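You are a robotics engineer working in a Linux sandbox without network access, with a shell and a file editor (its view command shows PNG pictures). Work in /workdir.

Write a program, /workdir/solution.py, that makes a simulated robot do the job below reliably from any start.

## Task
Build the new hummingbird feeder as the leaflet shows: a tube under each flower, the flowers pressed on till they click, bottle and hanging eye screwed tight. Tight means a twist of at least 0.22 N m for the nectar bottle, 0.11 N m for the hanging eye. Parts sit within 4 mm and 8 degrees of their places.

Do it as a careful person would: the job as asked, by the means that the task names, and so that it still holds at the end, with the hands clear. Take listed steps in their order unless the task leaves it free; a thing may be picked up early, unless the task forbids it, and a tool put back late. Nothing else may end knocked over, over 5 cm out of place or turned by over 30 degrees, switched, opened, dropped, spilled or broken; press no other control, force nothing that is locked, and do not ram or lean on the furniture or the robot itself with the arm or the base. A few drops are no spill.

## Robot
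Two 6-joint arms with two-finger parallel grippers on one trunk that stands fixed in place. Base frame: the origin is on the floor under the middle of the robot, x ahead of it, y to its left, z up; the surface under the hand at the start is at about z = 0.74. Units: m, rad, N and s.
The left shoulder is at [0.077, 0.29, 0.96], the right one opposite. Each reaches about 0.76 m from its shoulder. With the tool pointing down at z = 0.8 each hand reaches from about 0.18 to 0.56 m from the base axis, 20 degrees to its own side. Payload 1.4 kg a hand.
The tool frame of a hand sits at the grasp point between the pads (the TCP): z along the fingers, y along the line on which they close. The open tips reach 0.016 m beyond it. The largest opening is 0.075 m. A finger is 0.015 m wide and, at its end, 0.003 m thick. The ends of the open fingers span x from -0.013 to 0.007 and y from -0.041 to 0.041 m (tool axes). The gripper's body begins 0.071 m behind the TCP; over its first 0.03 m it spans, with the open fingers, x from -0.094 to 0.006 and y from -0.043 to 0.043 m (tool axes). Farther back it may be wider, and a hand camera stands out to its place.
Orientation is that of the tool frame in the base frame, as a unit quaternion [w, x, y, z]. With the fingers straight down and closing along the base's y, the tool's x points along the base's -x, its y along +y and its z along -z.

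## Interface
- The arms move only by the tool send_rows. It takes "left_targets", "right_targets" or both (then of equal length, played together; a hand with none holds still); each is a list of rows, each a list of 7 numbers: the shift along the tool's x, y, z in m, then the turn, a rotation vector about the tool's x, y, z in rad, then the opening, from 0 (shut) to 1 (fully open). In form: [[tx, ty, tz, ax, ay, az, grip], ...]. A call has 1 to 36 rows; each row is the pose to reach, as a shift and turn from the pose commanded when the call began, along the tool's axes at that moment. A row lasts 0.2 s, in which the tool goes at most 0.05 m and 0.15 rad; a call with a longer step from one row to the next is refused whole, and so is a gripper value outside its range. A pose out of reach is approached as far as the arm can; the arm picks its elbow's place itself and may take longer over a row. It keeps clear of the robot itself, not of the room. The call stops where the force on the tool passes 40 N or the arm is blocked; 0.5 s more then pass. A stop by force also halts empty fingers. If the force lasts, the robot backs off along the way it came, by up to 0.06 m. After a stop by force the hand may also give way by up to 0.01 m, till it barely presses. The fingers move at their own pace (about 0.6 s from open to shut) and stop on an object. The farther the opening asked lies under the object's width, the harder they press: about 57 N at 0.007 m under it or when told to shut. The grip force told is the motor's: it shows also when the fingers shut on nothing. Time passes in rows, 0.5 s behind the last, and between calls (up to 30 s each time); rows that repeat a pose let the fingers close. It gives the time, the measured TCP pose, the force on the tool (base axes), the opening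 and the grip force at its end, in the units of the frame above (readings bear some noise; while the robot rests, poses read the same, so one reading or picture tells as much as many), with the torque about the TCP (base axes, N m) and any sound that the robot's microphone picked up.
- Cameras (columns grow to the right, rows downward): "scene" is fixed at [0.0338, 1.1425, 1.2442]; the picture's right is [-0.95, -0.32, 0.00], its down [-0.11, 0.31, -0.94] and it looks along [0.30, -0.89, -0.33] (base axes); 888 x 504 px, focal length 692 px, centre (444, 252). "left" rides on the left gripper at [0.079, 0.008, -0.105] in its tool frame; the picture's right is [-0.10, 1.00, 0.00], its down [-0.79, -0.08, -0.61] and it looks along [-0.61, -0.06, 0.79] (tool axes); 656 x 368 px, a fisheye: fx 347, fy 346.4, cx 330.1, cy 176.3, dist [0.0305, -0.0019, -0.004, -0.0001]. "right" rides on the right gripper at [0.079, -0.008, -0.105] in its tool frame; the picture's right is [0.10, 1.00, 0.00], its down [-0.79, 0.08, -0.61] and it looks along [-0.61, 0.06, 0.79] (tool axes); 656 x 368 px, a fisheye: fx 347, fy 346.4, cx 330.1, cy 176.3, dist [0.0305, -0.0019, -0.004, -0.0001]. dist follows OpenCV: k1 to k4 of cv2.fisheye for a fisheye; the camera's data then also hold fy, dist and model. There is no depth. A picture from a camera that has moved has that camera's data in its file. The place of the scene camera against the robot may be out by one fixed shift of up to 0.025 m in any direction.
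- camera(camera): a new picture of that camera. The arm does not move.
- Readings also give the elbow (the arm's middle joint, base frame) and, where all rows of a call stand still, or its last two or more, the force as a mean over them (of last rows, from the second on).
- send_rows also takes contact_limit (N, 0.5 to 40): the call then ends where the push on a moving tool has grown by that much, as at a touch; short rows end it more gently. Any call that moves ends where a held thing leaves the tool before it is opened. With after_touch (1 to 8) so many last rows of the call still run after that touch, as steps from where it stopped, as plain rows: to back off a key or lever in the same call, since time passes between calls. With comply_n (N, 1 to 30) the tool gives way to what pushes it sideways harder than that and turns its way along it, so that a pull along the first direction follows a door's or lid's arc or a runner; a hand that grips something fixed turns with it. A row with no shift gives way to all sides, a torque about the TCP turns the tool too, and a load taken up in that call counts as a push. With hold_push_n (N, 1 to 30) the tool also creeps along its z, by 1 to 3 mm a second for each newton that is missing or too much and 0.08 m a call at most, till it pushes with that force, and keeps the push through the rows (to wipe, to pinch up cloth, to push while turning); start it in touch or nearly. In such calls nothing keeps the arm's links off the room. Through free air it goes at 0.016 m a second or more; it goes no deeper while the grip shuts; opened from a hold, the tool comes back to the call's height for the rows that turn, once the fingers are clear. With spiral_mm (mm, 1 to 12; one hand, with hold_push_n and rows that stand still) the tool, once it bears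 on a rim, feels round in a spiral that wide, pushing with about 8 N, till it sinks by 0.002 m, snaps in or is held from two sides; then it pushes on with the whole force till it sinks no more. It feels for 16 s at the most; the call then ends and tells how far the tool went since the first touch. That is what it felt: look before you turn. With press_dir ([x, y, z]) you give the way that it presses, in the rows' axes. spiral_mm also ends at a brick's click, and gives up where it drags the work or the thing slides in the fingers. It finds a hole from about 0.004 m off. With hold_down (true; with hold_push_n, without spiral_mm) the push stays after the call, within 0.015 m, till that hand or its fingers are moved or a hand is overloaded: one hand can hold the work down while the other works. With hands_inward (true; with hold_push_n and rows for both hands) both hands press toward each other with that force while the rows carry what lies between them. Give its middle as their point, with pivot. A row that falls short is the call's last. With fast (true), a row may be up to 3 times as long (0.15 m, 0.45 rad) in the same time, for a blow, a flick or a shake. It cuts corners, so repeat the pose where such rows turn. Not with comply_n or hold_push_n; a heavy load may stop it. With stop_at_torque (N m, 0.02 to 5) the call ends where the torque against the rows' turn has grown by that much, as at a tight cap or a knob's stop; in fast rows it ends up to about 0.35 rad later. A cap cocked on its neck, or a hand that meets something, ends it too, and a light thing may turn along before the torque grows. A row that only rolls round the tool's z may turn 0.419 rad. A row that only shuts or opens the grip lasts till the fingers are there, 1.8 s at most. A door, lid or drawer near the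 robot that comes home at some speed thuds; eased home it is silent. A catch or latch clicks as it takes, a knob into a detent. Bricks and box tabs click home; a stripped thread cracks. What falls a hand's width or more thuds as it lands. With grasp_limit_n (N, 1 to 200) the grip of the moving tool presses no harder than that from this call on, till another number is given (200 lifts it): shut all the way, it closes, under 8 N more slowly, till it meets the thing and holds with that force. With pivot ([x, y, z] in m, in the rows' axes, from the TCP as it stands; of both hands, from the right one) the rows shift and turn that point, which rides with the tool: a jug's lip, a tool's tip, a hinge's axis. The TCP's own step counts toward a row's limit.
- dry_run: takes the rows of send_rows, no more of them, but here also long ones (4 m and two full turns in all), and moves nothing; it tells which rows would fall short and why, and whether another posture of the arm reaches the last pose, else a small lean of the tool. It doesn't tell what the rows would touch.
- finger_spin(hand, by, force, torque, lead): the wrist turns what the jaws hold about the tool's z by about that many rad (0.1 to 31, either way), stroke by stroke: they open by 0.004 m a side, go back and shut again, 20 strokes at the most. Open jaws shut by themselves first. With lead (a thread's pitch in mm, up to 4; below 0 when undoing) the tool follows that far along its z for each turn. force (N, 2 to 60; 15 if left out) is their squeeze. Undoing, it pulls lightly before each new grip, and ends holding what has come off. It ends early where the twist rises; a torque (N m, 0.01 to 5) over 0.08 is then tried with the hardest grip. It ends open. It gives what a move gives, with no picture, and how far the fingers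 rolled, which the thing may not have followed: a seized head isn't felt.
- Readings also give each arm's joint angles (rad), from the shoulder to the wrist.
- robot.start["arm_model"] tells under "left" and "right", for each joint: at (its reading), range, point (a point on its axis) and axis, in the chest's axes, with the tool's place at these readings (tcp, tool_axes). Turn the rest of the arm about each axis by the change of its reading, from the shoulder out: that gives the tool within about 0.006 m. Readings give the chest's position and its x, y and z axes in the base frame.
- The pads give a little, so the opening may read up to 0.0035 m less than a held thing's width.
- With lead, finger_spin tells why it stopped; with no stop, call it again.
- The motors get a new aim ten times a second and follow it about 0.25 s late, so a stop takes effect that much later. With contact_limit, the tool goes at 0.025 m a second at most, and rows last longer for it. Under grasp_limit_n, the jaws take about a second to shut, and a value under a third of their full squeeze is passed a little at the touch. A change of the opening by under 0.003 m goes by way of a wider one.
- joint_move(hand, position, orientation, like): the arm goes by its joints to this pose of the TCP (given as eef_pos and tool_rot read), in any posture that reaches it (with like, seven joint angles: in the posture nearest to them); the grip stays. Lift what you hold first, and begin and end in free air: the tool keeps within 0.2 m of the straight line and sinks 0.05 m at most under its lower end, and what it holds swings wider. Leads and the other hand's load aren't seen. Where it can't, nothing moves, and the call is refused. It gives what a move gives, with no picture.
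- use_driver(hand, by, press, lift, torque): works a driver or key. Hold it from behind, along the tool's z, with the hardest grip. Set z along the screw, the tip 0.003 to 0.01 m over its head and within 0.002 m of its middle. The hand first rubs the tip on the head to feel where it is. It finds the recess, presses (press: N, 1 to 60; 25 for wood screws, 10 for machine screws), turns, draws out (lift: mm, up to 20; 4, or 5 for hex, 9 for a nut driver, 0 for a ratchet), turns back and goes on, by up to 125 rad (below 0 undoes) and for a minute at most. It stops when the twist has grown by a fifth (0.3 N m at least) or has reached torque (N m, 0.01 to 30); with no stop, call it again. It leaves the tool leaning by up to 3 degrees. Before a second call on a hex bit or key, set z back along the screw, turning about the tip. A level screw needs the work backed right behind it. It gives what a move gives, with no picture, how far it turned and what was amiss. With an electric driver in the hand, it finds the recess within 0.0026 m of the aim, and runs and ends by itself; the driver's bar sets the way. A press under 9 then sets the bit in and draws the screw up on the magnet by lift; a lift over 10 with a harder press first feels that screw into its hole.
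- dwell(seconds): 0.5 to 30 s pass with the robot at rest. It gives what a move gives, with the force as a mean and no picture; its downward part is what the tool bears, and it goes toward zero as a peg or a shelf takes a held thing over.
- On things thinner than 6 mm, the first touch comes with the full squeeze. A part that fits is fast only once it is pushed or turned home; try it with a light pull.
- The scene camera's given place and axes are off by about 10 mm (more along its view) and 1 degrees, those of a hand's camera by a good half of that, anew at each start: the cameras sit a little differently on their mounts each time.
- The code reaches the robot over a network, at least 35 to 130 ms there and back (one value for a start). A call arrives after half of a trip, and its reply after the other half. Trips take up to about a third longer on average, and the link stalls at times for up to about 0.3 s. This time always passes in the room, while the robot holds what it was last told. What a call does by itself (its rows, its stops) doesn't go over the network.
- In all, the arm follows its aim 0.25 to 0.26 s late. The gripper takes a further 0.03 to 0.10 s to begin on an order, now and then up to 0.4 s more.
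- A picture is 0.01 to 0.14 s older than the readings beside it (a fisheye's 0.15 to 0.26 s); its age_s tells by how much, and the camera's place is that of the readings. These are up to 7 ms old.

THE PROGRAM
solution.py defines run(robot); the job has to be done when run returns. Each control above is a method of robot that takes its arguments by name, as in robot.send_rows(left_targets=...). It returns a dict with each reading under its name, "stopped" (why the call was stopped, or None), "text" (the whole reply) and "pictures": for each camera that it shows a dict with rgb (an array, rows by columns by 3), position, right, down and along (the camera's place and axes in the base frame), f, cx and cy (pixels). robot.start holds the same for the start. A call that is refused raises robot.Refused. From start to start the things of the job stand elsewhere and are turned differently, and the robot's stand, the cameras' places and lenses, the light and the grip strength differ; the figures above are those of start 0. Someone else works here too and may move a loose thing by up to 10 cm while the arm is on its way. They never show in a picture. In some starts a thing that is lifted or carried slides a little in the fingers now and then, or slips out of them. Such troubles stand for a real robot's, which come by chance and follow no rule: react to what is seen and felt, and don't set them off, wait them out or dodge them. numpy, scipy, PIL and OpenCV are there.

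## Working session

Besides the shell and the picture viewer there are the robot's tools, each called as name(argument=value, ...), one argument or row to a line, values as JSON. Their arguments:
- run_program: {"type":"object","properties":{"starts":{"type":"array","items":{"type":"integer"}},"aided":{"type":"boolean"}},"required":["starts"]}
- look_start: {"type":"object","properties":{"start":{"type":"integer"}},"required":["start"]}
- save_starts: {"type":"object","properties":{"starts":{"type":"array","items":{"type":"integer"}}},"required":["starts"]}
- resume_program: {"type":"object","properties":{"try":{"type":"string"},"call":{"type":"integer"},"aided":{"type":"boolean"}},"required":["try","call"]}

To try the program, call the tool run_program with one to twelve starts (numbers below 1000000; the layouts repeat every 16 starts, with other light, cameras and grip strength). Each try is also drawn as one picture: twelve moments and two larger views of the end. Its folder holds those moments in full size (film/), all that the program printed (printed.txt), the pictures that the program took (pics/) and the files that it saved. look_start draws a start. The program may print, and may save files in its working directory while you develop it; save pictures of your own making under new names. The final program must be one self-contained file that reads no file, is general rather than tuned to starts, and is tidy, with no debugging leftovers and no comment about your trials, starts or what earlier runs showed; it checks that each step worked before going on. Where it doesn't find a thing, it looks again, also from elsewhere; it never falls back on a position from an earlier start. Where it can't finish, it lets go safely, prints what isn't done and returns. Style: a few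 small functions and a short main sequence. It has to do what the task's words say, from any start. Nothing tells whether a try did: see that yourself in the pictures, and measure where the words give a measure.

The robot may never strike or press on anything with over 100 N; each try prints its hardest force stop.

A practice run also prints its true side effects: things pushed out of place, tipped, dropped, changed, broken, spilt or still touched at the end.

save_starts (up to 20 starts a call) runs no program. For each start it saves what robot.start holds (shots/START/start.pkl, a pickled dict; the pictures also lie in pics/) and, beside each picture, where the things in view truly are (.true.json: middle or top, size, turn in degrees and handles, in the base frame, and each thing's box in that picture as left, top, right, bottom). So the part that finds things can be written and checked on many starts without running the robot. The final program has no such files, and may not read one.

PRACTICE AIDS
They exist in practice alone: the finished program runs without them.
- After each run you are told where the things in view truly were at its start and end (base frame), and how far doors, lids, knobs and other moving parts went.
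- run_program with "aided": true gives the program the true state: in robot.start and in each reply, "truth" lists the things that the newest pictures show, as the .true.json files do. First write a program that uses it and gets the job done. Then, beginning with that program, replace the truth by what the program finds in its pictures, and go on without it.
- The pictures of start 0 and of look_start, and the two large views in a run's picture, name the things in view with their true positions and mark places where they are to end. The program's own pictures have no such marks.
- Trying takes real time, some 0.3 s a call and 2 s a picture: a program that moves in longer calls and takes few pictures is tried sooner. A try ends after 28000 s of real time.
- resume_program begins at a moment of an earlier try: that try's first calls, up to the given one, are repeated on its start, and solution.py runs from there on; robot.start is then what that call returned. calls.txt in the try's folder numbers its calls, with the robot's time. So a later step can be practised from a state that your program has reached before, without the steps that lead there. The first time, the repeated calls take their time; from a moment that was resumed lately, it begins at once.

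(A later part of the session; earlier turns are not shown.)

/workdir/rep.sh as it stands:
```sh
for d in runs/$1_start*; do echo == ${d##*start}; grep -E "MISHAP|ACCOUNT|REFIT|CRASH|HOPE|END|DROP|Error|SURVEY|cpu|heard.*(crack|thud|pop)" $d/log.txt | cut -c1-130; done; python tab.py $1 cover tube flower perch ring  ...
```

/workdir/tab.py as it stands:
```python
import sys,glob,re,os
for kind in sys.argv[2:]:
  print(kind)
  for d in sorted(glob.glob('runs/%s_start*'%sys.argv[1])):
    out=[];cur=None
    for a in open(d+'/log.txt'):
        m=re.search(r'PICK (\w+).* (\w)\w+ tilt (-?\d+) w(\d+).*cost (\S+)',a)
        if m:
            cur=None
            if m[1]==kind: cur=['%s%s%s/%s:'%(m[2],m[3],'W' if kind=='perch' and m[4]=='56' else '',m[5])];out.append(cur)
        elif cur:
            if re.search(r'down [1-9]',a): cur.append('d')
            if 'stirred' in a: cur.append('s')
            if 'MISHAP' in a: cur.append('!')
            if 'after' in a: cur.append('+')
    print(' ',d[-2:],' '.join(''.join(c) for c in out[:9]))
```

run_program(
  starts=[99,115,85,93,86,87,81,94,95,116,107,98],
)

```text
start 99: the program ran to its end; ended at 1999 s after 1261 calls; force stops 0; side effects: none; picture: runs/037_start99/film.png
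truly, at the start (base frame, m): feeder basin middle [0.54, 0.075, 0.773], turned -85.0 degrees; feeder cover middle [0.629, 0.302, 0.751], turned -87.0 degrees; feed tube middle [0.357, 0.236, 0.756], turned 154.0 degrees; feeder perch middle [0.424, -0.116, 0.765], turned -91.0 degrees; feed tube middle [0.386, 0.106, 0.756], turned 18.0 degrees; feeder perch middle [0.424, -0.162, 0.765], turned -91.0 degrees; feed tube middle [0.489, 0.455, 0.756], turned -90.0 degrees; feeder perch middle [0.423, -0.208, 0.765], turned -91.0 degrees; feed tube middle [0.575, 0.477, 0.756], turned -113.0 degrees; feeder perch middle [0.423, -0.254, 0.765], turned -91.0 degrees; feed tube middle [0.502, 0.255, 0.756], turned 64.0 degrees; feeder perch middle [0.422, -0.3, 0.765], turned -91.0 degrees; seal ring middle [0.351, 0.366, 0.743], turned 115.0 degrees; ant moat middle [0.525, 0.541, 0.753], turned 36.0 degrees; feeder flower middle [0.539, -0.293, 0.75], turned 62.0 degrees; feeder flower middle [0.693, 0.088, 0.75], turned 0.0 degrees
truly, at the end (base frame, m): feeder basin middle [0.399, 0.048, 0.773], turned -117.0 degrees; feeder cover middle [0.395, 0.05, 0.779], turned -117.0 degrees; feeder perch middle [0.465, 0.126, 0.767], turned 45.0 degrees; feeder perch middle [0.485, 0.004, 0.767], turned 153.0 degrees; feeder perch middle [0.289, 0.034, 0.767], turned -171.0 degrees; feeder perch middle [0.345, 0.144, 0.767], turned 117.0 degrees; feeder perch middle [0.376, -0.052, 0.767], turned -99.0 degrees; seal ring middle [0.392, 0.051, 0.793], turned 74.0 degrees; ant moat middle [0.392, 0.052, 0.909], turned -40.0 degrees; feeder flower middle [0.384, 0.003, 0.783], turned -53.0 degrees; feeder flower middle [0.436, 0.029, 0.783], turned -171.0 degrees; feeder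 flower middle [0.427, 0.087, 0.783], turned 157.0 degrees; feeder flower middle [0.342, 0.044, 0.783], turned 179.0 degrees; feeder flower middle [0.369, 0.097, 0.783], turned 133.0 degrees; nectar bottle middle [0.392, 0.051, 0.864], turned -170.0 degrees; hanging eye middle [0.392, 0.051, 0.944], turned 13.0 degrees
The feeder is built.

start 115: the program ran to its end; ended at 1918 s after 1249 calls; force stops 0; side effects: none; picture: runs/037_start115/film.png
truly, at the start (base frame, m): feeder basin middle [0.54, 0.076, 0.773], turned -85.0 degrees; feeder cover middle [0.629, 0.302, 0.751], turned -87.0 degrees; feed tube middle [0.357, 0.236, 0.756], turned 154.0 degrees; feeder perch middle [0.425, -0.116, 0.765], turned -91.0 degrees; feed tube middle [0.386, 0.106, 0.756], turned 18.0 degrees; feeder perch middle [0.424, -0.162, 0.765], turned -91.0 degrees; feed tube middle [0.488, 0.455, 0.756], turned -90.0 degrees; feeder perch middle [0.423, -0.208, 0.765], turned -91.0 degrees; feed tube middle [0.575, 0.477, 0.756], turned -113.0 degrees; feeder perch middle [0.423, -0.254, 0.765], turned -91.0 degrees; feed tube middle [0.502, 0.255, 0.756], turned 64.0 degrees; feeder perch middle [0.422, -0.3, 0.765], turned -91.0 degrees; seal ring middle [0.351, 0.366, 0.743], turned 115.0 degrees; ant moat middle [0.525, 0.541, 0.753], turned 36.0 degrees; feeder flower middle [0.539, -0.293, 0.75], turned 62.0 degrees; feeder flower middle [0.693, 0.088, 0.75], turned 0.0 degrees
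truly, at the end (base frame, m): feeder basin middle [0.372, 0.052, 0.773], turned 101.0 degrees; feeder cover middle [0.376, 0.053, 0.779], turned 101.0 degrees; feeder perch middle [0.474, 0.009, 0.767], turned 155.0 degrees; feeder perch middle [0.45, 0.13, 0.767], turned 47.0 degrees; feeder perch middle [0.329, 0.144, 0.767], turned 119.0 degrees; feeder perch middle [0.277, 0.033, 0.767], turned -169.0 degrees; feeder perch middle [0.367, -0.05, 0.767], turned -97.0 degrees; seal ring middle [0.38, 0.053, 0.793], turned 92.0 degrees; ant moat middle [0.379, 0.054, 0.909], turned -31.0 degrees; feeder flower middle [0.425, 0.033, 0.783], turned -81.0 degrees; feeder flower middle [0.374, 0.004, 0.783], turned -120.0 degrees; feeder flower middle [0.356, 0.098, 0.783], turned -63.0 degrees; feeder flower middle [0.331, 0.045, 0.783], turned 80.0 degrees; feeder flower middle [0.414, 0.091, 0.783], turned 6.0 degrees; nectar bottle middle [0.38, 0.053, 0.864], turned -161.0 degrees; hanging eye middle [0.38, 0.053, 0.944], turned 4.0 degrees
The feeder is built.

start 85: the program ran to its end; ended at 1407 s after 854 calls; force stops 0; side effects: none; picture: runs/037_start85/film.png
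truly, at the start (base frame, m): feeder basin middle [0.39, -0.134, 0.773], turned 2.0 degrees; feeder cover middle [0.507, 0.114, 0.751], turned -106.0 degrees; feed tube middle [0.377, 0.067, 0.756], turned 147.0 degrees; feeder perch middle [0.301, -0.296, 0.765], turned -87.0 degrees; feed tube middle [0.453, 0.289, 0.756], turned 145.0 degrees; feeder perch middle [0.304, -0.342, 0.765], turned -87.0 degrees; feed tube middle [0.248, -0.075, 0.756], turned -11.0 degrees; feeder perch middle [0.306, -0.388, 0.765], turned -87.0 degrees; feed tube middle [0.369, 0.175, 0.756], turned -111.0 degrees; feeder perch middle [0.309, -0.434, 0.765], turned -87.0 degrees; feed tube middle [0.272, 0.184, 0.756], turned 70.0 degrees; feeder perch middle [0.311, -0.48, 0.765], turned -87.0 degrees; seal ring middle [0.335, 0.35, 0.743], turned -24.0 degrees; ant moat middle [0.705, 0.155, 0.753], turned 146.0 degrees; feeder flower middle [0.381, -0.378, 0.75], turned -74.0 degrees; feeder flower middle [0.561, -0.048, 0.75], turned -130.0 degrees
truly, at the end (base frame, m): feeder basin middle [0.39, -0.133, 0.773], turned 2.0 degrees; feeder cover middle [0.391, -0.143, 0.779], turned -142.0 degrees; feeder perch middle [0.453, -0.223, 0.767], turned 127.0 degrees; feeder perch middle [0.29, -0.112, 0.767], turned -17.0 degrees; feeder perch middle [0.387, -0.037, 0.767], turned 92.0 degrees; feeder perch middle [0.331, -0.227, 0.767], turned 56.0 degrees; feeder perch middle [0.487, -0.106, 0.767], turned 20.0 degrees; seal ring middle [0.39, -0.141, 0.793], turned -125.0 degrees; ant moat middle [0.39, -0.141, 0.909], turned 91.0 degrees; feeder flower middle [0.361, -0.182, 0.783], turned -46.0 degrees; feeder flower middle [0.341, -0.127, 0.783], turned -149.0 degrees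; feeder flower middle [0.436, -0.123, 0.783], turned 29.0 degrees; feeder flower middle [0.387, -0.091, 0.783], turned 44.0 degrees; feeder flower middle [0.42, -0.18, 0.783], turned -104.0 degrees; nectar bottle middle [0.39, -0.141, 0.864], turned 95.0 degrees; hanging eye middle [0.39, -0.141, 0.944], turned 163.0 degrees
The feeder is built.

start 93: the program ran to its end; ended at 492 s after 326 calls; force stops 0; side effects: none; picture: runs/037_start93/film.png
truly, at the start (base frame, m): feeder basin middle [0.405, -0.075, 0.773], turned -89.0 degrees; feeder cover middle [0.535, 0.175, 0.751], turned -89.0 degrees; feed tube middle [0.456, 0.297, 0.756], turned -166.0 degrees; feeder perch middle [0.308, -0.278, 0.765], turned -89.0 degrees; feed tube middle [0.331, 0.339, 0.756], turned 46.0 degrees; feeder perch middle [0.309, -0.324, 0.765], turned -89.0 degrees; feed tube middle [0.563, 0.325, 0.756], turned 87.0 degrees; feeder perch middle [0.309, -0.371, 0.765], turned -90.0 degrees; feed tube middle [0.422, 0.23, 0.756], turned 54.0 degrees; feeder perch middle [0.311, -0.416, 0.765], turned -89.0 degrees; feed tube middle [0.249, 0.106, 0.756], turned -28.0 degrees; feeder perch middle [0.312, -0.462, 0.765], turned -89.0 degrees; seal ring middle [0.261, 0.375, 0.743], turned -33.0 degrees; ant moat middle [0.372, 0.399, 0.753], turned 111.0 degrees; feeder flower middle [0.246, -0.02, 0.75], turned 115.0 degrees; feeder flower middle [0.567, -0.239, 0.75], turned 96.0 degrees
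truly, at the end (base frame, m): feeder basin middle [0.405, -0.075, 0.773], turned -89.0 degrees; feeder cover middle [0.4, -0.074, 0.779], turned -88.0 degrees; feed tube middle [0.357, -0.105, 0.767], turned 143.0 degrees; feeder perch middle [0.308, -0.278, 0.765], turned -89.0 degrees; feed tube middle [0.412, -0.121, 0.767], turned -29.0 degrees; feeder perch middle [0.309, -0.324, 0.765], turned -89.0 degrees; feed tube middle [0.411, -0.027, 0.767], turned -12.0 degrees; feeder perch middle [0.309, -0.371, 0.765], turned -90.0 degrees; feed tube middle [0.356, -0.046, 0.767], turned 41.0 degrees; feeder perch middle [0.311, -0.416, 0.765], turned -89.0 degrees; feed tube middle [0.446, -0.073, 0.767], turned -72.0 degrees; feeder perch middle [0.312, -0.462, 0.765], turned -89.0 degrees; seal ring middle [0.261, 0.375, 0.743], turned -33.0 degrees; ant moat middle [0.372, 0.399, 0.753], turned 111.0 degrees; feeder flower middle [0.246, -0.02, 0.75], turned 115.0 degrees; feeder flower middle [0.357, -0.105, 0.783], turned 139.0 degrees
Cannot go on: the flower failed too often.
Not done: 2 x flower, 5 x perch, 1 x ring, 1 x bottle, 1 x moat, 1 x eye.

start 86: the program ran to its end; ended at 1523 s after 966 calls; force stops 0; side effects: none; picture: runs/037_start86/film.png
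truly, at the start (base frame, m): feeder basin middle [0.461, 0.042, 0.773], turned -171.0 degrees; feeder cover middle [0.71, 0.386, 0.751], turned -172.0 degrees; feed tube middle [0.413, 0.38, 0.756], turned 32.0 degrees; feeder perch middle [0.314, -0.169, 0.765], turned -93.0 degrees; feed tube middle [0.251, 0.229, 0.756], turned 74.0 degrees; feeder perch middle [0.312, -0.215, 0.765], turned -93.0 degrees; feed tube middle [0.25, 0.167, 0.756], turned -151.0 degrees; feeder perch middle [0.309, -0.261, 0.765], turned -93.0 degrees; feed tube middle [0.239, 0.291, 0.756], turned -58.0 degrees; feeder perch middle [0.306, -0.307, 0.765], turned -93.0 degrees; feed tube middle [0.492, 0.19, 0.756], turned 46.0 degrees; feeder perch middle [0.304, -0.352, 0.765], turned -93.0 degrees; seal ring middle [0.235, 0.387, 0.743], turned -110.0 degrees; ant moat middle [0.419, 0.454, 0.753], turned -88.0 degrees; feeder flower middle [0.442, -0.168, 0.75], turned -180.0 degrees; feeder flower middle [0.257, 0.093, 0.75], turned -131.0 degrees
truly, at the end (base frame, m): feeder basin middle [0.414, 0.03, 0.773], turned 38.0 degrees; feeder cover middle [0.416, 0.027, 0.779], turned 38.0 degrees; feeder perch middle [0.519, -0.004, 0.767], turned 164.0 degrees; feeder perch middle [0.475, 0.111, 0.767], turned 56.0 degrees; feeder perch middle [0.353, 0.105, 0.767], turned 128.0 degrees; feeder perch middle [0.422, -0.081, 0.767], turned -88.0 degrees; feeder perch middle [0.321, -0.013, 0.767], turned 19.0 degrees; seal ring middle [0.419, 0.024, 0.793], turned 180.0 degrees; ant moat middle [0.418, 0.023, 0.909], turned -152.0 degrees; feeder flower middle [0.388, 0.064, 0.783], turned 37.0 degrees; feeder flower middle [0.447, 0.066, 0.783], turned 123.0 degrees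; feeder flower middle [0.467, 0.011, 0.783], turned 21.0 degrees; feeder flower middle [0.372, 0.007, 0.783], turned 36.0 degrees; feeder flower middle [0.42, -0.026, 0.783], turned 36.0 degrees; nectar bottle middle [0.418, 0.024, 0.864], turned -138.0 degrees; hanging eye middle [0.418, 0.024, 0.944], turned 43.0 degrees
The feeder is built.

start 87: the program ran to its end; ended at 1354 s after 821 calls; force stops 0; side effects: none; picture: runs/037_start87/film.png
truly, at the start (base frame, m): feeder basin middle [0.484, -0.063, 0.773], turned -90.0 degrees; feeder cover middle [0.505, 0.173, 0.751], turned -87.0 degrees; feed tube middle [0.291, 0.312, 0.756], turned -133.0 degrees; feeder perch middle [0.366, -0.237, 0.765], turned -93.0 degrees; feed tube middle [0.34, -0.007, 0.756], turned -127.0 degrees; feeder perch middle [0.364, -0.283, 0.765], turned -93.0 degrees; feed tube middle [0.651, -0.04, 0.756], turned 104.0 degrees; feeder perch middle [0.361, -0.329, 0.765], turned -93.0 degrees; feed tube middle [0.361, 0.413, 0.756], turned 163.0 degrees; feeder perch middle [0.359, -0.375, 0.765], turned -93.0 degrees; feed tube middle [0.341, -0.044, 0.756], turned -111.0 degrees; feeder perch middle [0.357, -0.421, 0.765], turned -93.0 degrees; seal ring middle [0.442, 0.301, 0.743], turned 85.0 degrees; ant moat middle [0.668, 0.262, 0.753], turned -58.0 degrees; feeder flower middle [0.31, -0.176, 0.75], turned -138.0 degrees; feeder flower middle [0.316, -0.103, 0.75], turned -157.0 degrees
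truly, at the end (base frame, m): feeder basin middle [0.33, -0.068, 0.773], turned 89.0 degrees; feeder cover middle [0.335, -0.068, 0.779], turned 89.0 degrees; feeder perch middle [0.423, -0.008, 0.767], turned 35.0 degrees; feeder perch middle [0.307, 0.031, 0.767], turned 105.0 degrees; feeder perch middle [0.234, -0.067, 0.767], turned -1.0 degrees; feeder perch middle [0.304, -0.167, 0.767], turned 71.0 degrees; feeder perch middle [0.422, -0.131, 0.767], turned 143.0 degrees; seal ring middle [0.338, -0.068, 0.793], turned 53.0 degrees; ant moat middle [0.339, -0.068, 0.909], turned -107.0 degrees; feeder flower middle [0.379, -0.039, 0.783], turned 26.0 degrees; feeder flower middle [0.378, -0.098, 0.783], turned 56.0 degrees; feeder flower middle [0.288, -0.068, 0.783], turned -72.0 degrees; feeder flower middle [0.323, -0.02, 0.783], turned 129.0 degrees; feeder flower middle [0.322, -0.115, 0.783], turned -12.0 degrees; nectar bottle middle [0.338, -0.069, 0.864], turned -112.0 degrees; hanging eye middle [0.338, -0.069, 0.944], turned 12.0 degrees
The feeder is built.

start 81: the program ran to its end; ended at 1491 s after 954 calls; force stops 0; side effects: none; picture: runs/037_start81/film.png
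truly, at the start (base frame, m): feeder basin middle [0.511, -0.006, 0.773], turned -92.0 degrees; feeder cover middle [0.623, 0.323, 0.751], turned 153.0 degrees; feed tube middle [0.378, 0.1, 0.756], turned -114.0 degrees; feeder perch middle [0.318, -0.11, 0.765], turned -88.0 degrees; feed tube middle [0.45, 0.185, 0.756], turned -119.0 degrees; feeder perch middle [0.319, -0.156, 0.765], turned -88.0 degrees; feed tube middle [0.364, 0.143, 0.756], turned 53.0 degrees; feeder perch middle [0.321, -0.202, 0.765], turned -88.0 degrees; feed tube middle [0.387, 0.458, 0.756], turned -46.0 degrees; feeder perch middle [0.322, -0.248, 0.765], turned -88.0 degrees; feed tube middle [0.358, 0.044, 0.756], turned -11.0 degrees; feeder perch middle [0.323, -0.294, 0.765], turned -88.0 degrees; seal ring middle [0.296, 0.318, 0.743], turned 3.0 degrees; ant moat middle [0.463, 0.459, 0.753], turned -146.0 degrees; feeder flower middle [0.511, 0.154, 0.75], turned 84.0 degrees; feeder flower middle [0.431, -0.44, 0.75], turned -133.0 degrees
truly, at the end (base frame, m): feeder basin middle [0.363, 0.056, 0.773], turned -93.0 degrees; feeder cover middle [0.353, 0.054, 0.779], turned 122.0 degrees; feeder perch middle [0.274, 0.122, 0.767], turned -39.0 degrees; feeder perch middle [0.459, 0.051, 0.767], turned -3.0 degrees; feeder perch middle [0.268, 0.0, 0.767], turned -147.0 degrees; feeder perch middle [0.383, -0.045, 0.767], turned -75.0 degrees; feeder perch middle [0.392, 0.154, 0.767], turned 69.0 degrees; seal ring middle [0.356, 0.057, 0.793], turned -32.0 degrees; ant moat middle [0.356, 0.056, 0.909], turned 151.0 degrees; feeder flower middle [0.406, 0.053, 0.783], turned 74.0 degrees; feeder flower middle [0.318, 0.088, 0.783], turned -51.0 degrees; feeder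 flower middle [0.368, 0.008, 0.783], turned -153.0 degrees; feeder flower middle [0.375, 0.102, 0.783], turned 163.0 degrees; feeder flower middle [0.313, 0.03, 0.783], turned -67.0 degrees; nectar bottle middle [0.355, 0.056, 0.864], turned 70.0 degrees; hanging eye middle [0.355, 0.056, 0.944], turned -169.0 degrees
The feeder is built.

start 94: the program ran to its end; ended at 1466 s after 944 calls; force stops 0; side effects: none; picture: runs/037_start94/film.png
truly, at the start (base frame, m): feeder basin middle [0.529, 0.024, 0.773], turned 93.0 degrees; feeder cover middle [0.565, 0.275, 0.751], turned -105.0 degrees; feed tube middle [0.424, 0.424, 0.756], turned -40.0 degrees; feeder perch middle [0.305, -0.154, 0.765], turned -90.0 degrees; feed tube middle [0.448, 0.229, 0.756], turned -176.0 degrees; feeder perch middle [0.305, -0.2, 0.765], turned -90.0 degrees; feed tube middle [0.443, 0.188, 0.756], turned 161.0 degrees; feeder perch middle [0.305, -0.246, 0.765], turned -90.0 degrees; feed tube middle [0.292, 0.294, 0.756], turned 150.0 degrees; feeder perch middle [0.305, -0.292, 0.765], turned -90.0 degrees; feed tube middle [0.433, -0.119, 0.756], turned 73.0 degrees; feeder perch middle [0.305, -0.338, 0.765], turned -90.0 degrees; seal ring middle [0.302, 0.122, 0.743], turned 5.0 degrees; ant moat middle [0.521, 0.485, 0.753], turned -68.0 degrees; feeder flower middle [0.589, -0.387, 0.75], turned -140.0 degrees; feeder flower middle [0.472, -0.387, 0.75], turned -94.0 degrees
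truly, at the end (base frame, m): feeder basin middle [0.375, -0.006, 0.773], turned -87.0 degrees; feeder cover middle [0.365, -0.003, 0.779], turned 57.0 degrees; feeder perch middle [0.404, -0.103, 0.767], turned 111.0 degrees; feeder perch middle [0.395, 0.095, 0.767], turned 75.0 degrees; feeder perch middle [0.471, 0.0, 0.767], turned 2.0 degrees; feeder perch middle [0.287, -0.072, 0.767], turned -141.0 degrees; feeder perch middle [0.28, 0.051, 0.767], turned 147.0 degrees; seal ring middle [0.367, -0.007, 0.793], turned -18.0 degrees; ant moat middle [0.368, -0.006, 0.909], turned -138.0 degrees; feeder flower middle [0.326, 0.022, 0.783], turned 67.0 degrees; feeder flower middle [0.329, -0.037, 0.783], turned -113.0 degrees; feeder flower middle [0.381, 0.043, 0.783], turned 66.0 degrees; feeder flower middle [0.418, -0.002, 0.783], turned 36.0 degrees; feeder flower middle [0.386, -0.052, 0.783], turned -125.0 degrees; nectar bottle middle [0.367, -0.006, 0.864], turned 34.0 degrees; hanging eye middle [0.367, -0.006, 0.944], turned -162.0 degrees
The feeder is built.

start 95: the program ran to its end; ended at 1515 s after 981 calls; force stops 0; side effects: none; picture: runs/037_start95/film.png
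truly, at the start (base frame, m): feeder basin middle [0.541, -0.016, 0.773], turned -86.0 degrees; feeder cover middle [0.53, 0.259, 0.751], turned 149.0 degrees; feed tube middle [0.478, 0.419, 0.756], turned 8.0 degrees; feeder perch middle [0.354, -0.149, 0.765], turned -105.0 degrees; feed tube middle [0.303, 0.431, 0.756], turned -117.0 degrees; feeder perch middle [0.342, -0.193, 0.765], turned -105.0 degrees; feed tube middle [0.602, 0.406, 0.756], turned 133.0 degrees; feeder perch middle [0.331, -0.238, 0.765], turned -105.0 degrees; feed tube middle [0.29, -0.02, 0.756], turned 126.0 degrees; feeder perch middle [0.319, -0.282, 0.765], turned -105.0 degrees; feed tube middle [0.338, 0.105, 0.756], turned -154.0 degrees; feeder perch middle [0.307, -0.327, 0.765], turned -105.0 degrees; seal ring middle [0.585, 0.424, 0.743], turned 27.0 degrees; ant moat middle [0.669, 0.466, 0.753], turned -105.0 degrees; feeder flower middle [0.343, 0.041, 0.75], turned -32.0 degrees; feeder flower middle [0.352, -0.043, 0.75], turned 47.0 degrees
truly, at the end (base frame, m): feeder basin middle [0.348, 0.009, 0.773], turned 154.0 degrees; feeder cover middle [0.35, 0.02, 0.779], turned 9.0 degrees; feeder perch middle [0.305, -0.078, 0.767], turned -117.0 degrees; feeder perch middle [0.425, -0.057, 0.767], turned 136.0 degrees; feeder perch middle [0.248, 0.03, 0.767], turned 171.0 degrees; feeder perch middle [0.334, 0.117, 0.767], turned -81.0 degrees; feeder perch middle [0.443, 0.063, 0.767], turned -154.0 degrees; seal ring middle [0.351, 0.016, 0.793], turned -50.0 degrees; ant moat middle [0.351, 0.016, 0.909], turned -164.0 degrees; feeder flower middle [0.386, -0.019, 0.783], turned -126.0 degrees; feeder flower middle [0.395, 0.039, 0.783], turned -24.0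 degrees; feeder flower middle [0.301, 0.024, 0.783], turned 139.0 degrees; feeder flower middle [0.343, 0.066, 0.783], turned -51.0 degrees; feeder flower middle [0.328, -0.028, 0.783], turned -32.0 degrees; nectar bottle middle [0.351, 0.015, 0.864], turned 16.0 degrees; hanging eye middle [0.351, 0.015, 0.944], turned 15.0 degrees
The feeder is built.

start 116: the program ran to its end; ended at 770 s after 470 calls; force stops 0; side effects: none; picture: runs/037_start116/film.png
truly, at the start (base frame, m): feeder basin middle [0.493, -0.132, 0.773], turned -82.0 degrees; feeder cover middle [0.573, 0.111, 0.751], turned 106.0 degrees; feed tube middle [0.718, 0.262, 0.756], turned -76.0 degrees; feeder perch middle [0.426, -0.351, 0.765], turned -95.0 degrees; feed tube middle [0.714, 0.122, 0.756], turned 144.0 degrees; feeder perch middle [0.422, -0.396, 0.765], turned -95.0 degrees; feed tube middle [0.351, 0.166, 0.756], turned 141.0 degrees; feeder perch middle [0.418, -0.442, 0.765], turned -95.0 degrees; feed tube middle [0.653, -0.045, 0.756], turned -177.0 degrees; feeder perch middle [0.414, -0.488, 0.765], turned -95.0 degrees; feed tube middle [0.339, -0.134, 0.756], turned 2.0 degrees; feeder perch middle [0.409, -0.534, 0.765], turned -95.0 degrees; seal ring middle [0.702, 0.351, 0.743], turned -156.0 degrees; ant moat middle [0.768, 0.203, 0.753], turned -172.0 degrees; feeder flower middle [0.701, -0.281, 0.75], turned 141.0 degrees; feeder flower middle [0.755, -0.449, 0.75], turned 103.0 degrees
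truly, at the end (base frame, m): feeder basin middle [0.387, -0.101, 0.773], turned 38.0 degrees; feeder cover middle [0.392, -0.111, 0.779], turned -179.0 degrees; feed tube middle [0.44, -0.121, 0.767], turned -1.0 degrees; feeder perch middle [0.426, -0.351, 0.765], turned -95.0 degrees; feed tube middle [0.42, -0.066, 0.767], turned 41.0 degrees; feeder perch middle [0.422, -0.396, 0.765], turned -95.0 degrees; feed tube middle [0.344, -0.123, 0.767], turned -179.0 degrees; feeder perch middle [0.418, -0.442, 0.765], turned -95.0 degrees; feed tube middle [0.362, -0.067, 0.767], turned -159.0 degrees; feeder perch middle [0.414, -0.488, 0.765], turned -95.0 degrees; feed tube middle [0.393, -0.157, 0.767], turned 137.0 degrees; feeder perch middle [0.409, -0.534, 0.765], turned -95.0 degrees; seal ring middle [0.702, 0.351, 0.743], turned -156.0 degrees; ant moat middle [0.768, 0.203, 0.753], turned -172.0 degrees; feeder flower middle [0.42, -0.066, 0.783], turned 173.0 degrees; feeder flower middle [0.755, -0.449, 0.75], turned 103.0 degrees
Cannot go on: no hand can get at the flower.
Not done: 1 x flower, 5 x perch, 1 x ring, 1 x bottle, 1 x moat, 1 x eye.

start 107: the program ran to its end; ended at 1773 s after 1155 calls; force stops 0; side effects: none; picture: runs/037_start107/film.png
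truly, at the start (base frame, m): feeder basin middle [0.429, -0.116, 0.773], turned -101.0 degrees; feeder cover middle [0.413, 0.125, 0.751], turned -7.0 degrees; feed tube middle [0.19, -0.079, 0.756], turned -163.0 degrees; feeder perch middle [0.297, -0.345, 0.765], turned -88.0 degrees; feed tube middle [0.224, 0.131, 0.756], turned 93.0 degrees; feeder perch middle [0.299, -0.391, 0.765], turned -88.0 degrees; feed tube middle [0.229, -0.121, 0.756], turned -174.0 degrees; feeder perch middle [0.301, -0.437, 0.765], turned -88.0 degrees; feed tube middle [0.28, -0.058, 0.746], turned -137.0 degrees; feeder perch middle [0.303, -0.483, 0.765], turned -88.0 degrees; feed tube middle [0.225, -0.293, 0.756], turned 155.0 degrees; feeder perch middle [0.305, -0.529, 0.765], turned -87.0 degrees; seal ring middle [0.37, 0.327, 0.743], turned -159.0 degrees; ant moat middle [0.566, 0.344, 0.753], turned -132.0 degrees; feeder flower middle [0.253, -0.062, 0.75], turned 164.0 degrees; feeder flower middle [0.292, -0.275, 0.75], turned 150.0 degrees
truly, at the end (base frame, m): feeder basin middle [0.428, -0.116, 0.773], turned -102.0 degrees; feeder cover middle [0.422, -0.111, 0.779], turned -31.0 degrees; feeder perch middle [0.431, -0.218, 0.767], turned 96.0 degrees; feeder perch middle [0.326, -0.156, 0.767], turned 24.0 degrees; feeder perch middle [0.351, -0.036, 0.767], turned -48.0 degrees; feeder perch middle [0.473, -0.025, 0.767], turned 60.0 degrees; feeder perch middle [0.522, -0.137, 0.767], turned -13.0 degrees; seal ring middle [0.421, -0.113, 0.793], turned 141.0 degrees; ant moat middle [0.422, -0.114, 0.909], turned -179.0 degrees; feeder flower middle [0.425, -0.164, 0.783], turned 179.0 degrees; feeder flower middle [0.387, -0.077, 0.783], turned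 -151.0 degrees; feeder flower middle [0.446, -0.072, 0.783], turned -7.0 degrees; feeder flower middle [0.469, -0.125, 0.783], turned 166.0 degrees; feeder flower middle [0.374, -0.134, 0.783], turned 168.0 degrees; nectar bottle middle [0.421, -0.114, 0.864], turned -115.0 degrees; hanging eye middle [0.421, -0.114, 0.944], turned -2.0 degrees
The feeder is built.

start 98: the program ran to its end; ended at 1606 s after 962 calls; force stops 0; side effects: none; picture: runs/037_start98/film.png
truly, at the start (base frame, m): feeder basin middle [0.508, -0.016, 0.773], turned -87.0 degrees; feeder cover middle [0.63, 0.326, 0.751], turned 88.0 degrees; feed tube middle [0.467, 0.138, 0.756], turned 117.0 degrees; feeder perch middle [0.343, -0.26, 0.765], turned -87.0 degrees; feed tube middle [0.524, 0.14, 0.756], turned -116.0 degrees; feeder perch middle [0.345, -0.306, 0.765], turned -87.0 degrees; feed tube middle [0.368, -0.07, 0.756], turned -170.0 degrees; feeder perch middle [0.348, -0.352, 0.765], turned -87.0 degrees; feed tube middle [0.3, -0.033, 0.756], turned -166.0 degrees; feeder perch middle [0.35, -0.398, 0.765], turned -87.0 degrees; feed tube middle [0.399, 0.243, 0.756], turned -82.0 degrees; feeder perch middle [0.352, -0.444, 0.765], turned -87.0 degrees; seal ring middle [0.307, 0.136, 0.743], turned 172.0 degrees; ant moat middle [0.465, 0.413, 0.753], turned -136.0 degrees; feeder flower middle [0.283, -0.348, 0.75], turned -21.0 degrees; feeder flower middle [0.465, -0.298, 0.75], turned 52.0 degrees
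truly, at the end (base frame, m): feeder basin middle [0.385, 0.0, 0.773], turned -87.0 degrees; feeder cover middle [0.374, 0.003, 0.779], turned 57.0 degrees; feeder perch middle [0.404, 0.1, 0.767], turned -105.0 degrees; feeder perch middle [0.481, 0.005, 0.767], turned 3.0 degrees; feeder perch middle [0.29, 0.056, 0.767], turned 147.0 degrees; feeder perch middle [0.414, -0.097, 0.767], turned 111.0 degrees; feeder perch middle [0.297, -0.065, 0.767], turned 39.0 degrees; seal ring middle [0.378, 0.0, 0.793], turned 155.0 degrees; ant moat middle [0.378, 0.0, 0.909], turned 162.0 degrees; feeder flower middle [0.335, 0.028, 0.783], turned 27.0 degrees; feeder flower middle [0.395, -0.046, 0.783], turned 67.0 degrees; feeder flower middle [0.338, -0.031, 0.783], turned 81.0 degrees; feeder flower middle [0.39, 0.049, 0.783], turned -19.0 degrees; feeder flower middle [0.427, 0.003, 0.783], turned 69.0 degrees; nectar bottle middle [0.377, 0.0, 0.864], turned -33.0 degrees; hanging eye middle [0.377, 0.0, 0.944], turned 13.0 degrees
The feeder is built.
```

```bash
cd /workdir; rm -rf lib037; cp -r lib lib037; sh rep.sh 037 | head -150
```

```text
== 107
30 t53 SURVEY {'rack': 1} basin(422 -115 773 l0 h60 c2) bottle(346 -217 766 l89 h-177 c2) tube(280 -57 746 l82 h-99 c2) eye(208 -5
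254 t378 MISHAP the tube did not go in
686 t1019 ACCOUNT bottle [264.8 -237.0] True
1155 t1772 cpu 71
== 115
30 t53 SURVEY {} basin(533 75 773 l0 h77 c2)
1249 t1918 cpu 75
== 116
30 t54 SURVEY {} basin(487 -133 773 l0 h8 c2) board(410 606 745 l0 h90 c1)
116 t191 MISHAP the fingers did not get round the tube
216 t352 MISHAP the fingers did not get round the tube
279 t467 MISHAP the tube does not show where it was
470 t770 cpu 55
== 81
31 t56 SURVEY {} basin(505 -6 773 l0 h-2 c2)
722 t1114 ACCOUNT rack [370.5 296.1] True
954 t1491 cpu 47
== 85
30 t55 SURVEY {} basin(389 -141 773 l0 h20 c2) flower(234 -503 749 l0 h65 c1)
687 t1111 MISHAP the moat does not show where it was
854 t1407 cpu 47
== 86
30 t52 SURVEY {} basin(461 50 773 l0 h-9 c2) bottle(604 -188 797 l44 h1 c2) flower(285 29 749 l0 h68 c1) tube(252 229 756 l0 h-0 c
457 t678 MISHAP the fingers did not get round the perch
966 t1523 cpu 61
== 87
31 t56 SURVEY {'tube': 4} basin(477 -64 773 l0 h-0 c2) eye(510 -237 774 l0 h160 c1)
821 t1354 cpu 49
== 93
30 t53 SURVEY {} basin(398 -76 773 l0 h1 c2) flower(245 -22 753 l89 h61 c1) bottle(351 -359 806 l38 h-147 c2) rack(310 -342 749 l0
225 t343 ACCOUNT rack [311.1 -342.1] True
326 t492 MISHAP there is no way to that pose
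326 t492 MISHAP there is no way to that pose
326 t492 MISHAP there is no way to that pose
326 t492 MISHAP there is no way to that pose
326 t492 MISHAP there is no way to that pose
326 t492 MISHAP there is no way to that pose
326 t492 MISHAP there is no way to that pose
326 t492 MISHAP there is no way to that pose
326 t492 MISHAP there is no way to that pose
326 t492 MISHAP there is no way to that pose
326 t492 MISHAP there is no way to that pose
326 t492 MISHAP there is no way to that pose
326 t492 MISHAP there is no way to that pose
326 t492 MISHAP there is no way to that pose
326 t492 MISHAP there is no way to that pose
326 t492 MISHAP there is no way to that pose
326 t492 MISHAP there is no way to that pose
326 t492 MISHAP there is no way to that pose
326 t492 MISHAP there is no way to that pose
326 t492 MISHAP there is no way to that pose
326 t492 MISHAP there is no way to that pose
326 t492 MISHAP there is no way to that pose
326 t492 MISHAP there is no way to that pose
326 t492 MISHAP there is no way to that pose
326 t492 MISHAP there is no way to that pose
326 t492 MISHAP there is no way to that pose
326 t492 MISHAP there is no way to that pose
326 t492 MISHAP there is no way to that pose
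326 t492 cpu 107
== 94
31 t56 SURVEY {} basin(537 24 773 l0 h39 c2)
944 t1466 cpu 52
== 95
31 t57 SURVEY {'tube': 4} basin(534 -17 773 l0 h4 c2)
385 t565 MISHAP the fingers did not get round the flower
981 t1515 cpu 59
== 98
31 t58 SURVEY {} basin(501 -17 773 l0 h3 c2) bottle(608 -94 766 l90 h83 c2)
962 t1606 cpu 56
== 99
30 t54 SURVEY {} basin(532 75 773 l0 h5 c2)
308 t457 MISHAP the basin does not show where it was
325 t492 MISHAP something holds the hand up
827 t1274 MISHAP the ring does not show where it was
1261 t1999 cpu 84
cover
  07 r21/0.2:d+
  15 l28/0.4:d+
  16 l35/0.7:d+
  81 l28/0.4:d+
  85 l28/0.3:d+
  86 l42/2.3:d+
  87 l28/0.4:d+
  93 l14/0.2:d+
  94 l14/0.1:d+
  95 l35/0.7:d+
  98 l28/0.4:d+
  99 l28/0.4:d+
tube
  07 r42/3.0:dd+ r0/0.5:d+ r-7/0.1:dddddddddd!ddd+ r-7/1.3:d+ r-21/0.8:d+
  15 l14/0.0:d+ l21/0.1:d+ l21/0.2:d+ l28/0.6:d+ l35/0.9:d+
  16 r7/-0.1:d+ r21/0.1:! r28/0.4:d+ l42/2.0:ddd+ r42/3.1:! r42/3.0:d+ l56/12.9:! l49/3.8:dd+
  81 r14/-0.0:d+ l14/0.0:d+ r21/0.1:d+ l21/0.3:dd+ l35/0.9:d+
  85 r7/-0.1:d+ r7/0.0:d+ l21/0.2:d+ l28/0.6:d+ r21/0.8:d+
  86 l7/-0.1:d+ l7/-0.0:d+ l7/-0.0:d+ l14/0.1:d+ l14/0.5:d+
  87 r7/-0.1:d+ r7/-0.1:d+ l28/0.4:d+ l35/1.3:d+ r42/2.8:d+
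  93 l7/-0.1:d+ l7/-0.1:d+ l14/-0.0:d+ r7/-0.1:d+ l21/0.6:d+
  94 l7/-0.1:d+ r7/-0.1:d+ l7/-0.0:d+ l7/0.0:d+ l14/0.0:d+
  95 l7/-0.1:d+ l7/-0.1:d+ l7/-0.1:d+ l21/0.5:d+ l21/0.2:d+
  98 r14/-0.0:d+ l14/0.0:d+ r21/0.1:d+ l21/0.2:d+ l35/2.0:d+
  99 l14/0.0:d+ l21/0.1:d+ l21/0.1:d+ l28/0.6:d+ l28/0.9:d+
flower
  07 r-7/0.6: r7/0.0:d+ r7/0.1:d+ r14/0.1:d+ r14/0.1:dd+ r7/0.3:d+
  15 r28/0.8:d+ l35/0.9:d+ r35/2.3:dddd+ r42/2.4:dddd+ l49/5.0: l21/0.5:d+
  16 r7/0.1:d+ r14/0.1:d+ r14/0.3:d+ r53/2.5: r7/0.0:d+
  81 r7/0.1:d+ r7/0.0:d+ l7/0.1:dd+ r7/0.1:d+ r28/0.9:dd+
  85 r7/0.0:d+ r7/0.0:d+ r0/0.1:d+ r14/0.1:d+ r28/0.6:d+
  86 l7/0.0:d+ l7/0.1:d+ r14/0.2:d+ r28/0.6:d+ r28/0.8:d+
  87 r7/0.0:d+ r7/0.1:d+ r14/0.1:d+ r21/0.5:d+ r21/0.8:d+
  93 r21/0.3:d+ r35/0.8:d+ r7/1.0:dd+ l53/5.3:! l53/5.3:! l53/5.3:! l53/5.3:! l53/5.3:! l53/5.3:!
  94 r7/0.1:d+ r7/0.1:d+ r14/0.1:d+ r28/0.5:d+ r28/0.9:d+
  95 l7/0.0:d+ l7/0.0:d+ r21/0.3:dd+ r28/0.5:dd+ r35/1.9:! r35/2.1:d+
  98 r7/0.1:d+ r7/0.1:d+ r14/0.1:d+ r21/0.3:d+ r7/1.5:d+
  99 r28/0.8:d+ r35/2.2:dd+ r35/2.5:!! r14/2.1: l28/0.8:d+ r14/2.1: l28/0.8:d+ l54/7.8: l7/0.0:d+
perch
  07 r14W/0.1:d+ r14W/0.2:d+ r7W/0.3:d+ r7W/0.1:d+ r0W/0.4:dd+
  15 r14W/1.5:ddd+ l28W/1.5:ddddd+ r21W/0.3:dd+ r7W/0.3:d+ r7W/0.3:dd+
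  81 l7W/0.0:d+ l21W/0.2:d+ r7W/0.2:d+ r7W/0.4:d+ r21W/3.2:d+
  85 r14W/0.1:dd+ r7W/0.2:d+ r7W/0.2:d+ r7W/0.3:dd+ r7W/0.4:d+
  86 l21W/0.1:d+ r7W/0.2:d+ r14W/0.4:d+ l42W/5.8:! r7W/0.2:d+ r7W/0.3:dd+
  87 r7W/0.2:d+ r7W/0.4:d+ r7W/0.4:d+ r7W/0.3:d+ r0W/0.4:d+
  94 l14W/0.1:d+ r7W/0.2:dd+ r7W/0.3:ddd+ r28W/0.8:ddd+ r7W/0.2:d+
  95 r7W/0.1:d+ r7W/0.2:dd+ r7W/0.3:d+ r14W/0.3:dd+ r21W/0.4:dd+
  98 r7W/0.2:d+ r7W/0.4:dd+ r7W/0.4:d+ r28W/0.6:d+ r21W/0.6:d+
  99 r21W/0.3:d+ l35W/0.9:ddddd+ r28W/0.9:ddddd+ r7W/0.3:d+ r7W/0.3:d+
ring
  07 l28/0.7:dd+
  15 l7/0.4:d+
  81 l7/0.4:d+
  85 l28/0.7:dd+
  86 l0/1.8:d+
  87 l14/0.4:d+
  94 r7/0.4:d+
  95 l21/0.5:dddd+
  98 l0/0.5:d+
  99 l7/0.4:! l21/0.6:dd+
bottle
  07 r28/2.8: r7/0.0:++++++++
  15 l14/0.4: l14/0.0:+++++++
  81 r14/0.0:+++++++
  85 r21/0.1:+++++++
  86 r21/2.6: r14/0.1:+++++++
  87 r14/0.0:+++++++
  94 r7/0.0:+++++++
  95 r7/0.0:+++++++
  98 r-14/6.3: r54/1.7:++++++++
  99 l7/0.3: l7/0.0:+++++++
moat
```

```bash
cd /workdir && grep -vE "aimed|down|after|held|width|reply" runs/037_start93/log.txt | cut -c1-400 | head -26; tail -12 runs/037_start116/log.txt | cut -c1-200; grep -h "PICK flower(7[45]" runs/035_start{84,100}/log.txt; cat fake.py; cat lib/p1_base.py | sed -n 60,150p
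```

```text
30 t53 SURVEY {} basin(398 -76 773 l0 h1 c2) flower(245 -22 753 l89 h61 c1) bottle(351 -359 806 l38 h-147 c2) rack(310 -342 749 l0 h1 c1)
30 t53 PICK cover(533 174 751 l0 h1 c2) left tilt 14 w38 o57 cost 0.2 
47 t84 FIT [398.6 -76.2] left tilt 15 r505 q3 1.18 q5 -0.1 q6 -0.4
64 t105 PICK tube(423 229 756 l0 h2 c2) left tilt 7 w14 o46 cost -0.1 
75 t118 FIT [358.0 -47.4] left tilt 5 r456 q3 1.26 q5 0.0 q6 -0.1
91 t140 PICK tube(564 324 756 l0 h-2 c2) left tilt 7 w14 o46 cost -0.1 
103 t160 FIT [413.5 -28.4] left tilt 6 r481 q3 1.17 q5 0.1 q6 0.7
123 t195 PICK tube(457 296 756 l0 h2 c2) left tilt 14 w14 o46 cost -0.0 
135 t210 FIT [357.8 -106.2] left tilt 14 r500 q3 1.19 q5 0.0 q6 -0.1
152 t233 PICK tube(250 105 756 l0 h-1 c2) right tilt 7 w14 o46 cost -0.1 
168 t259 FIT [449.4 -74.9] right tilt 7 r448 q3 1.23 q5 -0.0 q6 -0.0
187 t284 PICK tube(332 338 756 l0 h-1 c2) left tilt 21 w14 o46 cost 0.6 
203 t309 FIT [414.5 -122.1] left tilt 22 r547 q3 1.10 q5 -0.0 q6 -0.2
225 t343 ACCOUNT rack [311.1 -342.1] True
232 t355 PICK flower(568 -240 749 l1 h77 c2) right tilt 21 w30 o49 cost 0.3 
245 t374 FIT [359.0 -104.4] right tilt 19 r356 q3 2.07 q5 -0.0 q6 0.0
260 t394 PICK flower(655 -392 749 l0 h101 c2) right tilt 35 w30 o49 cost 0.8 
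273 t412 FIT [447.2 -76.3] right tilt 33 r443 q3 1.92 q5 -0.1 q6 -0.2
289 t434 PICK flower(240 -323 750 l0 h95 c2) right tilt 7 w30 o49 cost 1.0 
301 t451 FIT [413.3 -27.2] right tilt 6 r445 q3 1.21 q5 0.0 q6 0.1
311 t468   touched [0.4 0.2 9.6] [-0.4 -0.0]
322 t483 PICK flower(245 -23 753 l86 h60 c2) left tilt 53 w31 o50 cost 5.3 
326 t492 MISHAP there is no way to that pose
326 t492 PICK flower(245 -23 753 l86 h60 c2) left tilt 53 w31 o50 cost 5.3 
326 t492 MISHAP there is no way to that pose
326 t492 PICK flower(245 -23 753 l86 h60 c2) left tilt 53 w31 o50 cost 5.3 
431 t704   held w 28.4 [9.8 0.2 18.3] q0.68
431 t704 SET [400.0 -275.0] lean 0 right tilt 50 r334 q3 2.66 q5 0.5 q6 0.5
440 t721   lies flower(402 -275 749 l0 h65 c2)
440 t721 PICK flower(402 -275 749 l0 h65 c2) right tilt 7 w30 o49 cost 0.0 
450 t736   width 28.2
452 t738   held w 28.2 [1.7 0.1 22.3] q0.89
452 t738 FIT [422.3 -68.0] right tilt 6 r430 q3 1.39 q5 0.0 q6 0.1
463 t756   aimed [0.1 0.6 13.1] -0.9 9.6 q0.87
464 t759   reply send_rows  {'heard': 'snap'}
464 t759   down 2.5 [-0.6 -0.2 -0.3]
468 t763   after [-0.5 -0.7 -0.5] 3.9 q0.91 True
470 t770 cpu 55
698 t1133 PICK flower(756 -450 749 l1 h85 c2) right tilt 53 w30 o49 cost 13.6 TO TABLE
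755 t1239 PICK flower(755 -451 749 l1 h85 c2) right tilt 53 w30 o49 cost 13.6 TO TABLE
# offline logic test: ideal robot, everything seen where it is thought to be.  fake.py STATE kinds...
from load import *
load(globals());exec(open('lib/dbg.py').read())
os.makedirs('/tmp/fk',exist_ok=True);os.chdir('/tmp/fk');G.log=sys.stdout
def checkpoint(*a): pass
_note=note
def note(*a):
    if not a[0].startswith('  ') or os.environ.get('V'): _note(*a)
def send(self,C,opening=None,**o):
    G.calls+=1;G.t=time.process_time();assert np.isfinite(C).all()
    if opening is not None: self.opening=opening
    n=sys._getframe(1);name=n.f_code.co_name;h=self.hand;q=h.q;w=self.opening;r={'stopped':None,self.side+'_ft_torque':[0,0,0]}
    if name=='follow':
        P=n.f_locals['path'];q=P[-1]
        if slack(P).min()<0: _note('limit',sys._getframe(2).f_code.co_name,sys._getframe(3).f_code.co_name)
        g=min(hand_gap(forward(h.side,p),h.width,ROBOT) for p in P)
        if g<0.012: _note('SELF',g,sys._getframe(2).f_code.co_name,sys._getframe(3).f_code.co_name)
        if n.f_locals['twist']: r[self.side+'_ft_torque'][2]=1
        if n.f_locals['push']>5 and self.load.kind=='flower': self.clicks+=1
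        if o:
            b=self.load;b.turned=getattr(b,'turned',0)+abs(P[-1,5]-P[0,5]);r['stopped']=b.turned>19 and 'torque'
    if name=='shake': q=q+np.r_[0,0,0,n.f_locals['change']]
    if w==0: w=G.w
    self.command=q+self.sag;h.moved(q,w);return r
def look(self,search=()):
    for b in self.world.things(): b.seen=True;b.q=b.quality=1;b.credit=2
_g=Builder.grasp
def grasp(self,arm,plan,d): G.w=plan.grasp.width;_g(self,arm,plan,d)
Arm.send,Arm.look,Builder.grasp=send,look,grasp
Arm.rest=World.observe=World.probe=World.discover=lambda *a:None
class Rb:
    class Refused(Exception): pass
if __name__=='__main__':
    b=restore(sys.argv[1],Rb);build(b,sys.argv[2:] or PLACES)
    return v / np.maximum(norm(v, axis=-1, keepdims=True), 1e-12)


def skew(v):
    return np.cross(np.eye(3), np.asarray(v)[..., None, :])


def wrap(angle, period=2 * pi):
    return (angle + period / 2) % period - period / 2


def heading(T):
    """The turn of a pose about the vertical."""
    return np.arctan2(T[1, 0] - T[0, 1], T[0, 0] + T[1, 1])


def upright(T):
    return at(*T[:3, 3]) @ turn(z=heading(T))


def lean(T):
    return np.arccos(np.clip(T[2, 2], -1, 1))


# ---------------------------------------------------------------- kinematics

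SHOULDER = {'left': np.array([0.06, 0.3, 0.96]), 'right': np.array([0.06, -0.3, 0.96])}
AXES = np.array([[0, 0, 1], [0, 1, 0], [0, 1, 0], [0, 1, 0], [0, 0, -1], [1, 0, 0]], float)
LINKS = np.array([[0.02, 0, 0], [0, 0, 0.264], [0.245, 0, 0.06], [0.074, 0, 0], [0, 0, 0], [0.1663, 0, -0.044]])
Q_LOW = np.array([-2.58, -1.536, 0.035, -1.536, -1.536, -2.059])
Q_HIGH = np.array([2.58, 2.059, 3.054, 1.536, 1.536, 2.059])
FLANGE = rot((0, pi / 2, 0))
DOWN = turn(y=pi)


def chain(side, q):
    """The tool's pose, and a point and the direction of each joint's axis."""
    p, R, points, axes = SHOULDER[side], np.eye(3), [], []
    for axis, angle, link in zip(AXES, q - np.array([0, 0, pi / 2, 0, 0, 0]), LINKS):
        points.append(p)
        axes.append(R @ axis)
        R = R @ rot(axis * angle)
        p = p + R @ link
    return pose(p, R @ FLANGE), np.array(points), np.array(axes)


def forward(side, q):
    return chain(side, q)[0]


def jacobian(side, q, point):
    """Shift of a point that rides with the tool, and the tool's turn, for each joint."""
    _, points, axes = chain(side, q)
    return np.vstack([np.cross(axes, point - points).T, axes.T])


def inverse(side, T):
    """Joint angles for one tool pose or a stack; NaN where it is too far."""
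    R = T[..., :3, :3] @ FLANGE.T
    x, y, z = np.moveaxis(T[..., :3, 3] - R @ LINKS[5] - SHOULDER[side], -1, 0)
    swing = np.arctan2(y, x)
    c, s = np.cos(swing)[..., None], np.sin(swing)[..., None]
    ahead, aside = c * R[..., 0, :] + s * R[..., 1, :], c * R[..., 1, :] - s * R[..., 0, :]
    pitch = np.arctan2(-R[..., 2, 0], ahead[..., 0])
    r = np.hypot(x, y) - LINKS[0, 0] - LINKS[3, 0] * np.cos(pitch)
    z = z + LINKS[3, 0] * np.sin(pitch)
    upper, fore = norm(LINKS[1:3], axis=1)
    bend = (r * r + z * z - upper ** 2 - fore ** 2) / (2 * upper * fore)
    bend = np.arccos(np.where(abs(bend) <= 1, bend, np.nan))
    shoulder = np.arctan2(r, z) - np.arctan2(fore * np.sin(bend), upper + fore * np.cos(bend))
    elbow = bend + np.arctan2(LINKS[2, 2], LINKS[2, 0])
    return np.stack([swing, shoulder, elbow, pitch - shoulder - elbow + pi / 2,
                     -np.arcsin(np.clip(aside[..., 0], -1, 1)), np.arctan2(-aside[..., 2], aside[..., 1])], -1)


def slack(q):
    """How far the joints are from their nearest limit."""
    return np.nan_to_num(np.minimum(q - Q_LOW, Q_HIGH - q).min(-1), nan=-1.0)


def read_joints(reply, side):
    """The joint readings, sharpened by the less noisy reading of the tool's pose."""
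    q = np.array(reply[side + '_joint angles'], float)[[0, 1, 3, 4, 5, 6]] - [0, 0, 0, 0, pi / 2, 0]
    if side == 'left':
        q[[0, 4, 5]] *= -1
    T = forward(side, q)
    R = Rotation.from_quat(np.roll(reply[side + '_tool_rot'], -1)).as_matrix()
    error = np.r_[reply[side + '_eef_pos'] - T[:3, 3], rotvec(R @ T[:3, :3].T)]
    weight = np.repeat([7.0, 0.6], 3)
    J = jacobian(side, q, T[:3, 3]) * weight[:, None]
    return q + np.linalg.solve(J.T @ J + np.eye(6), J.T @ (error * weight))
```

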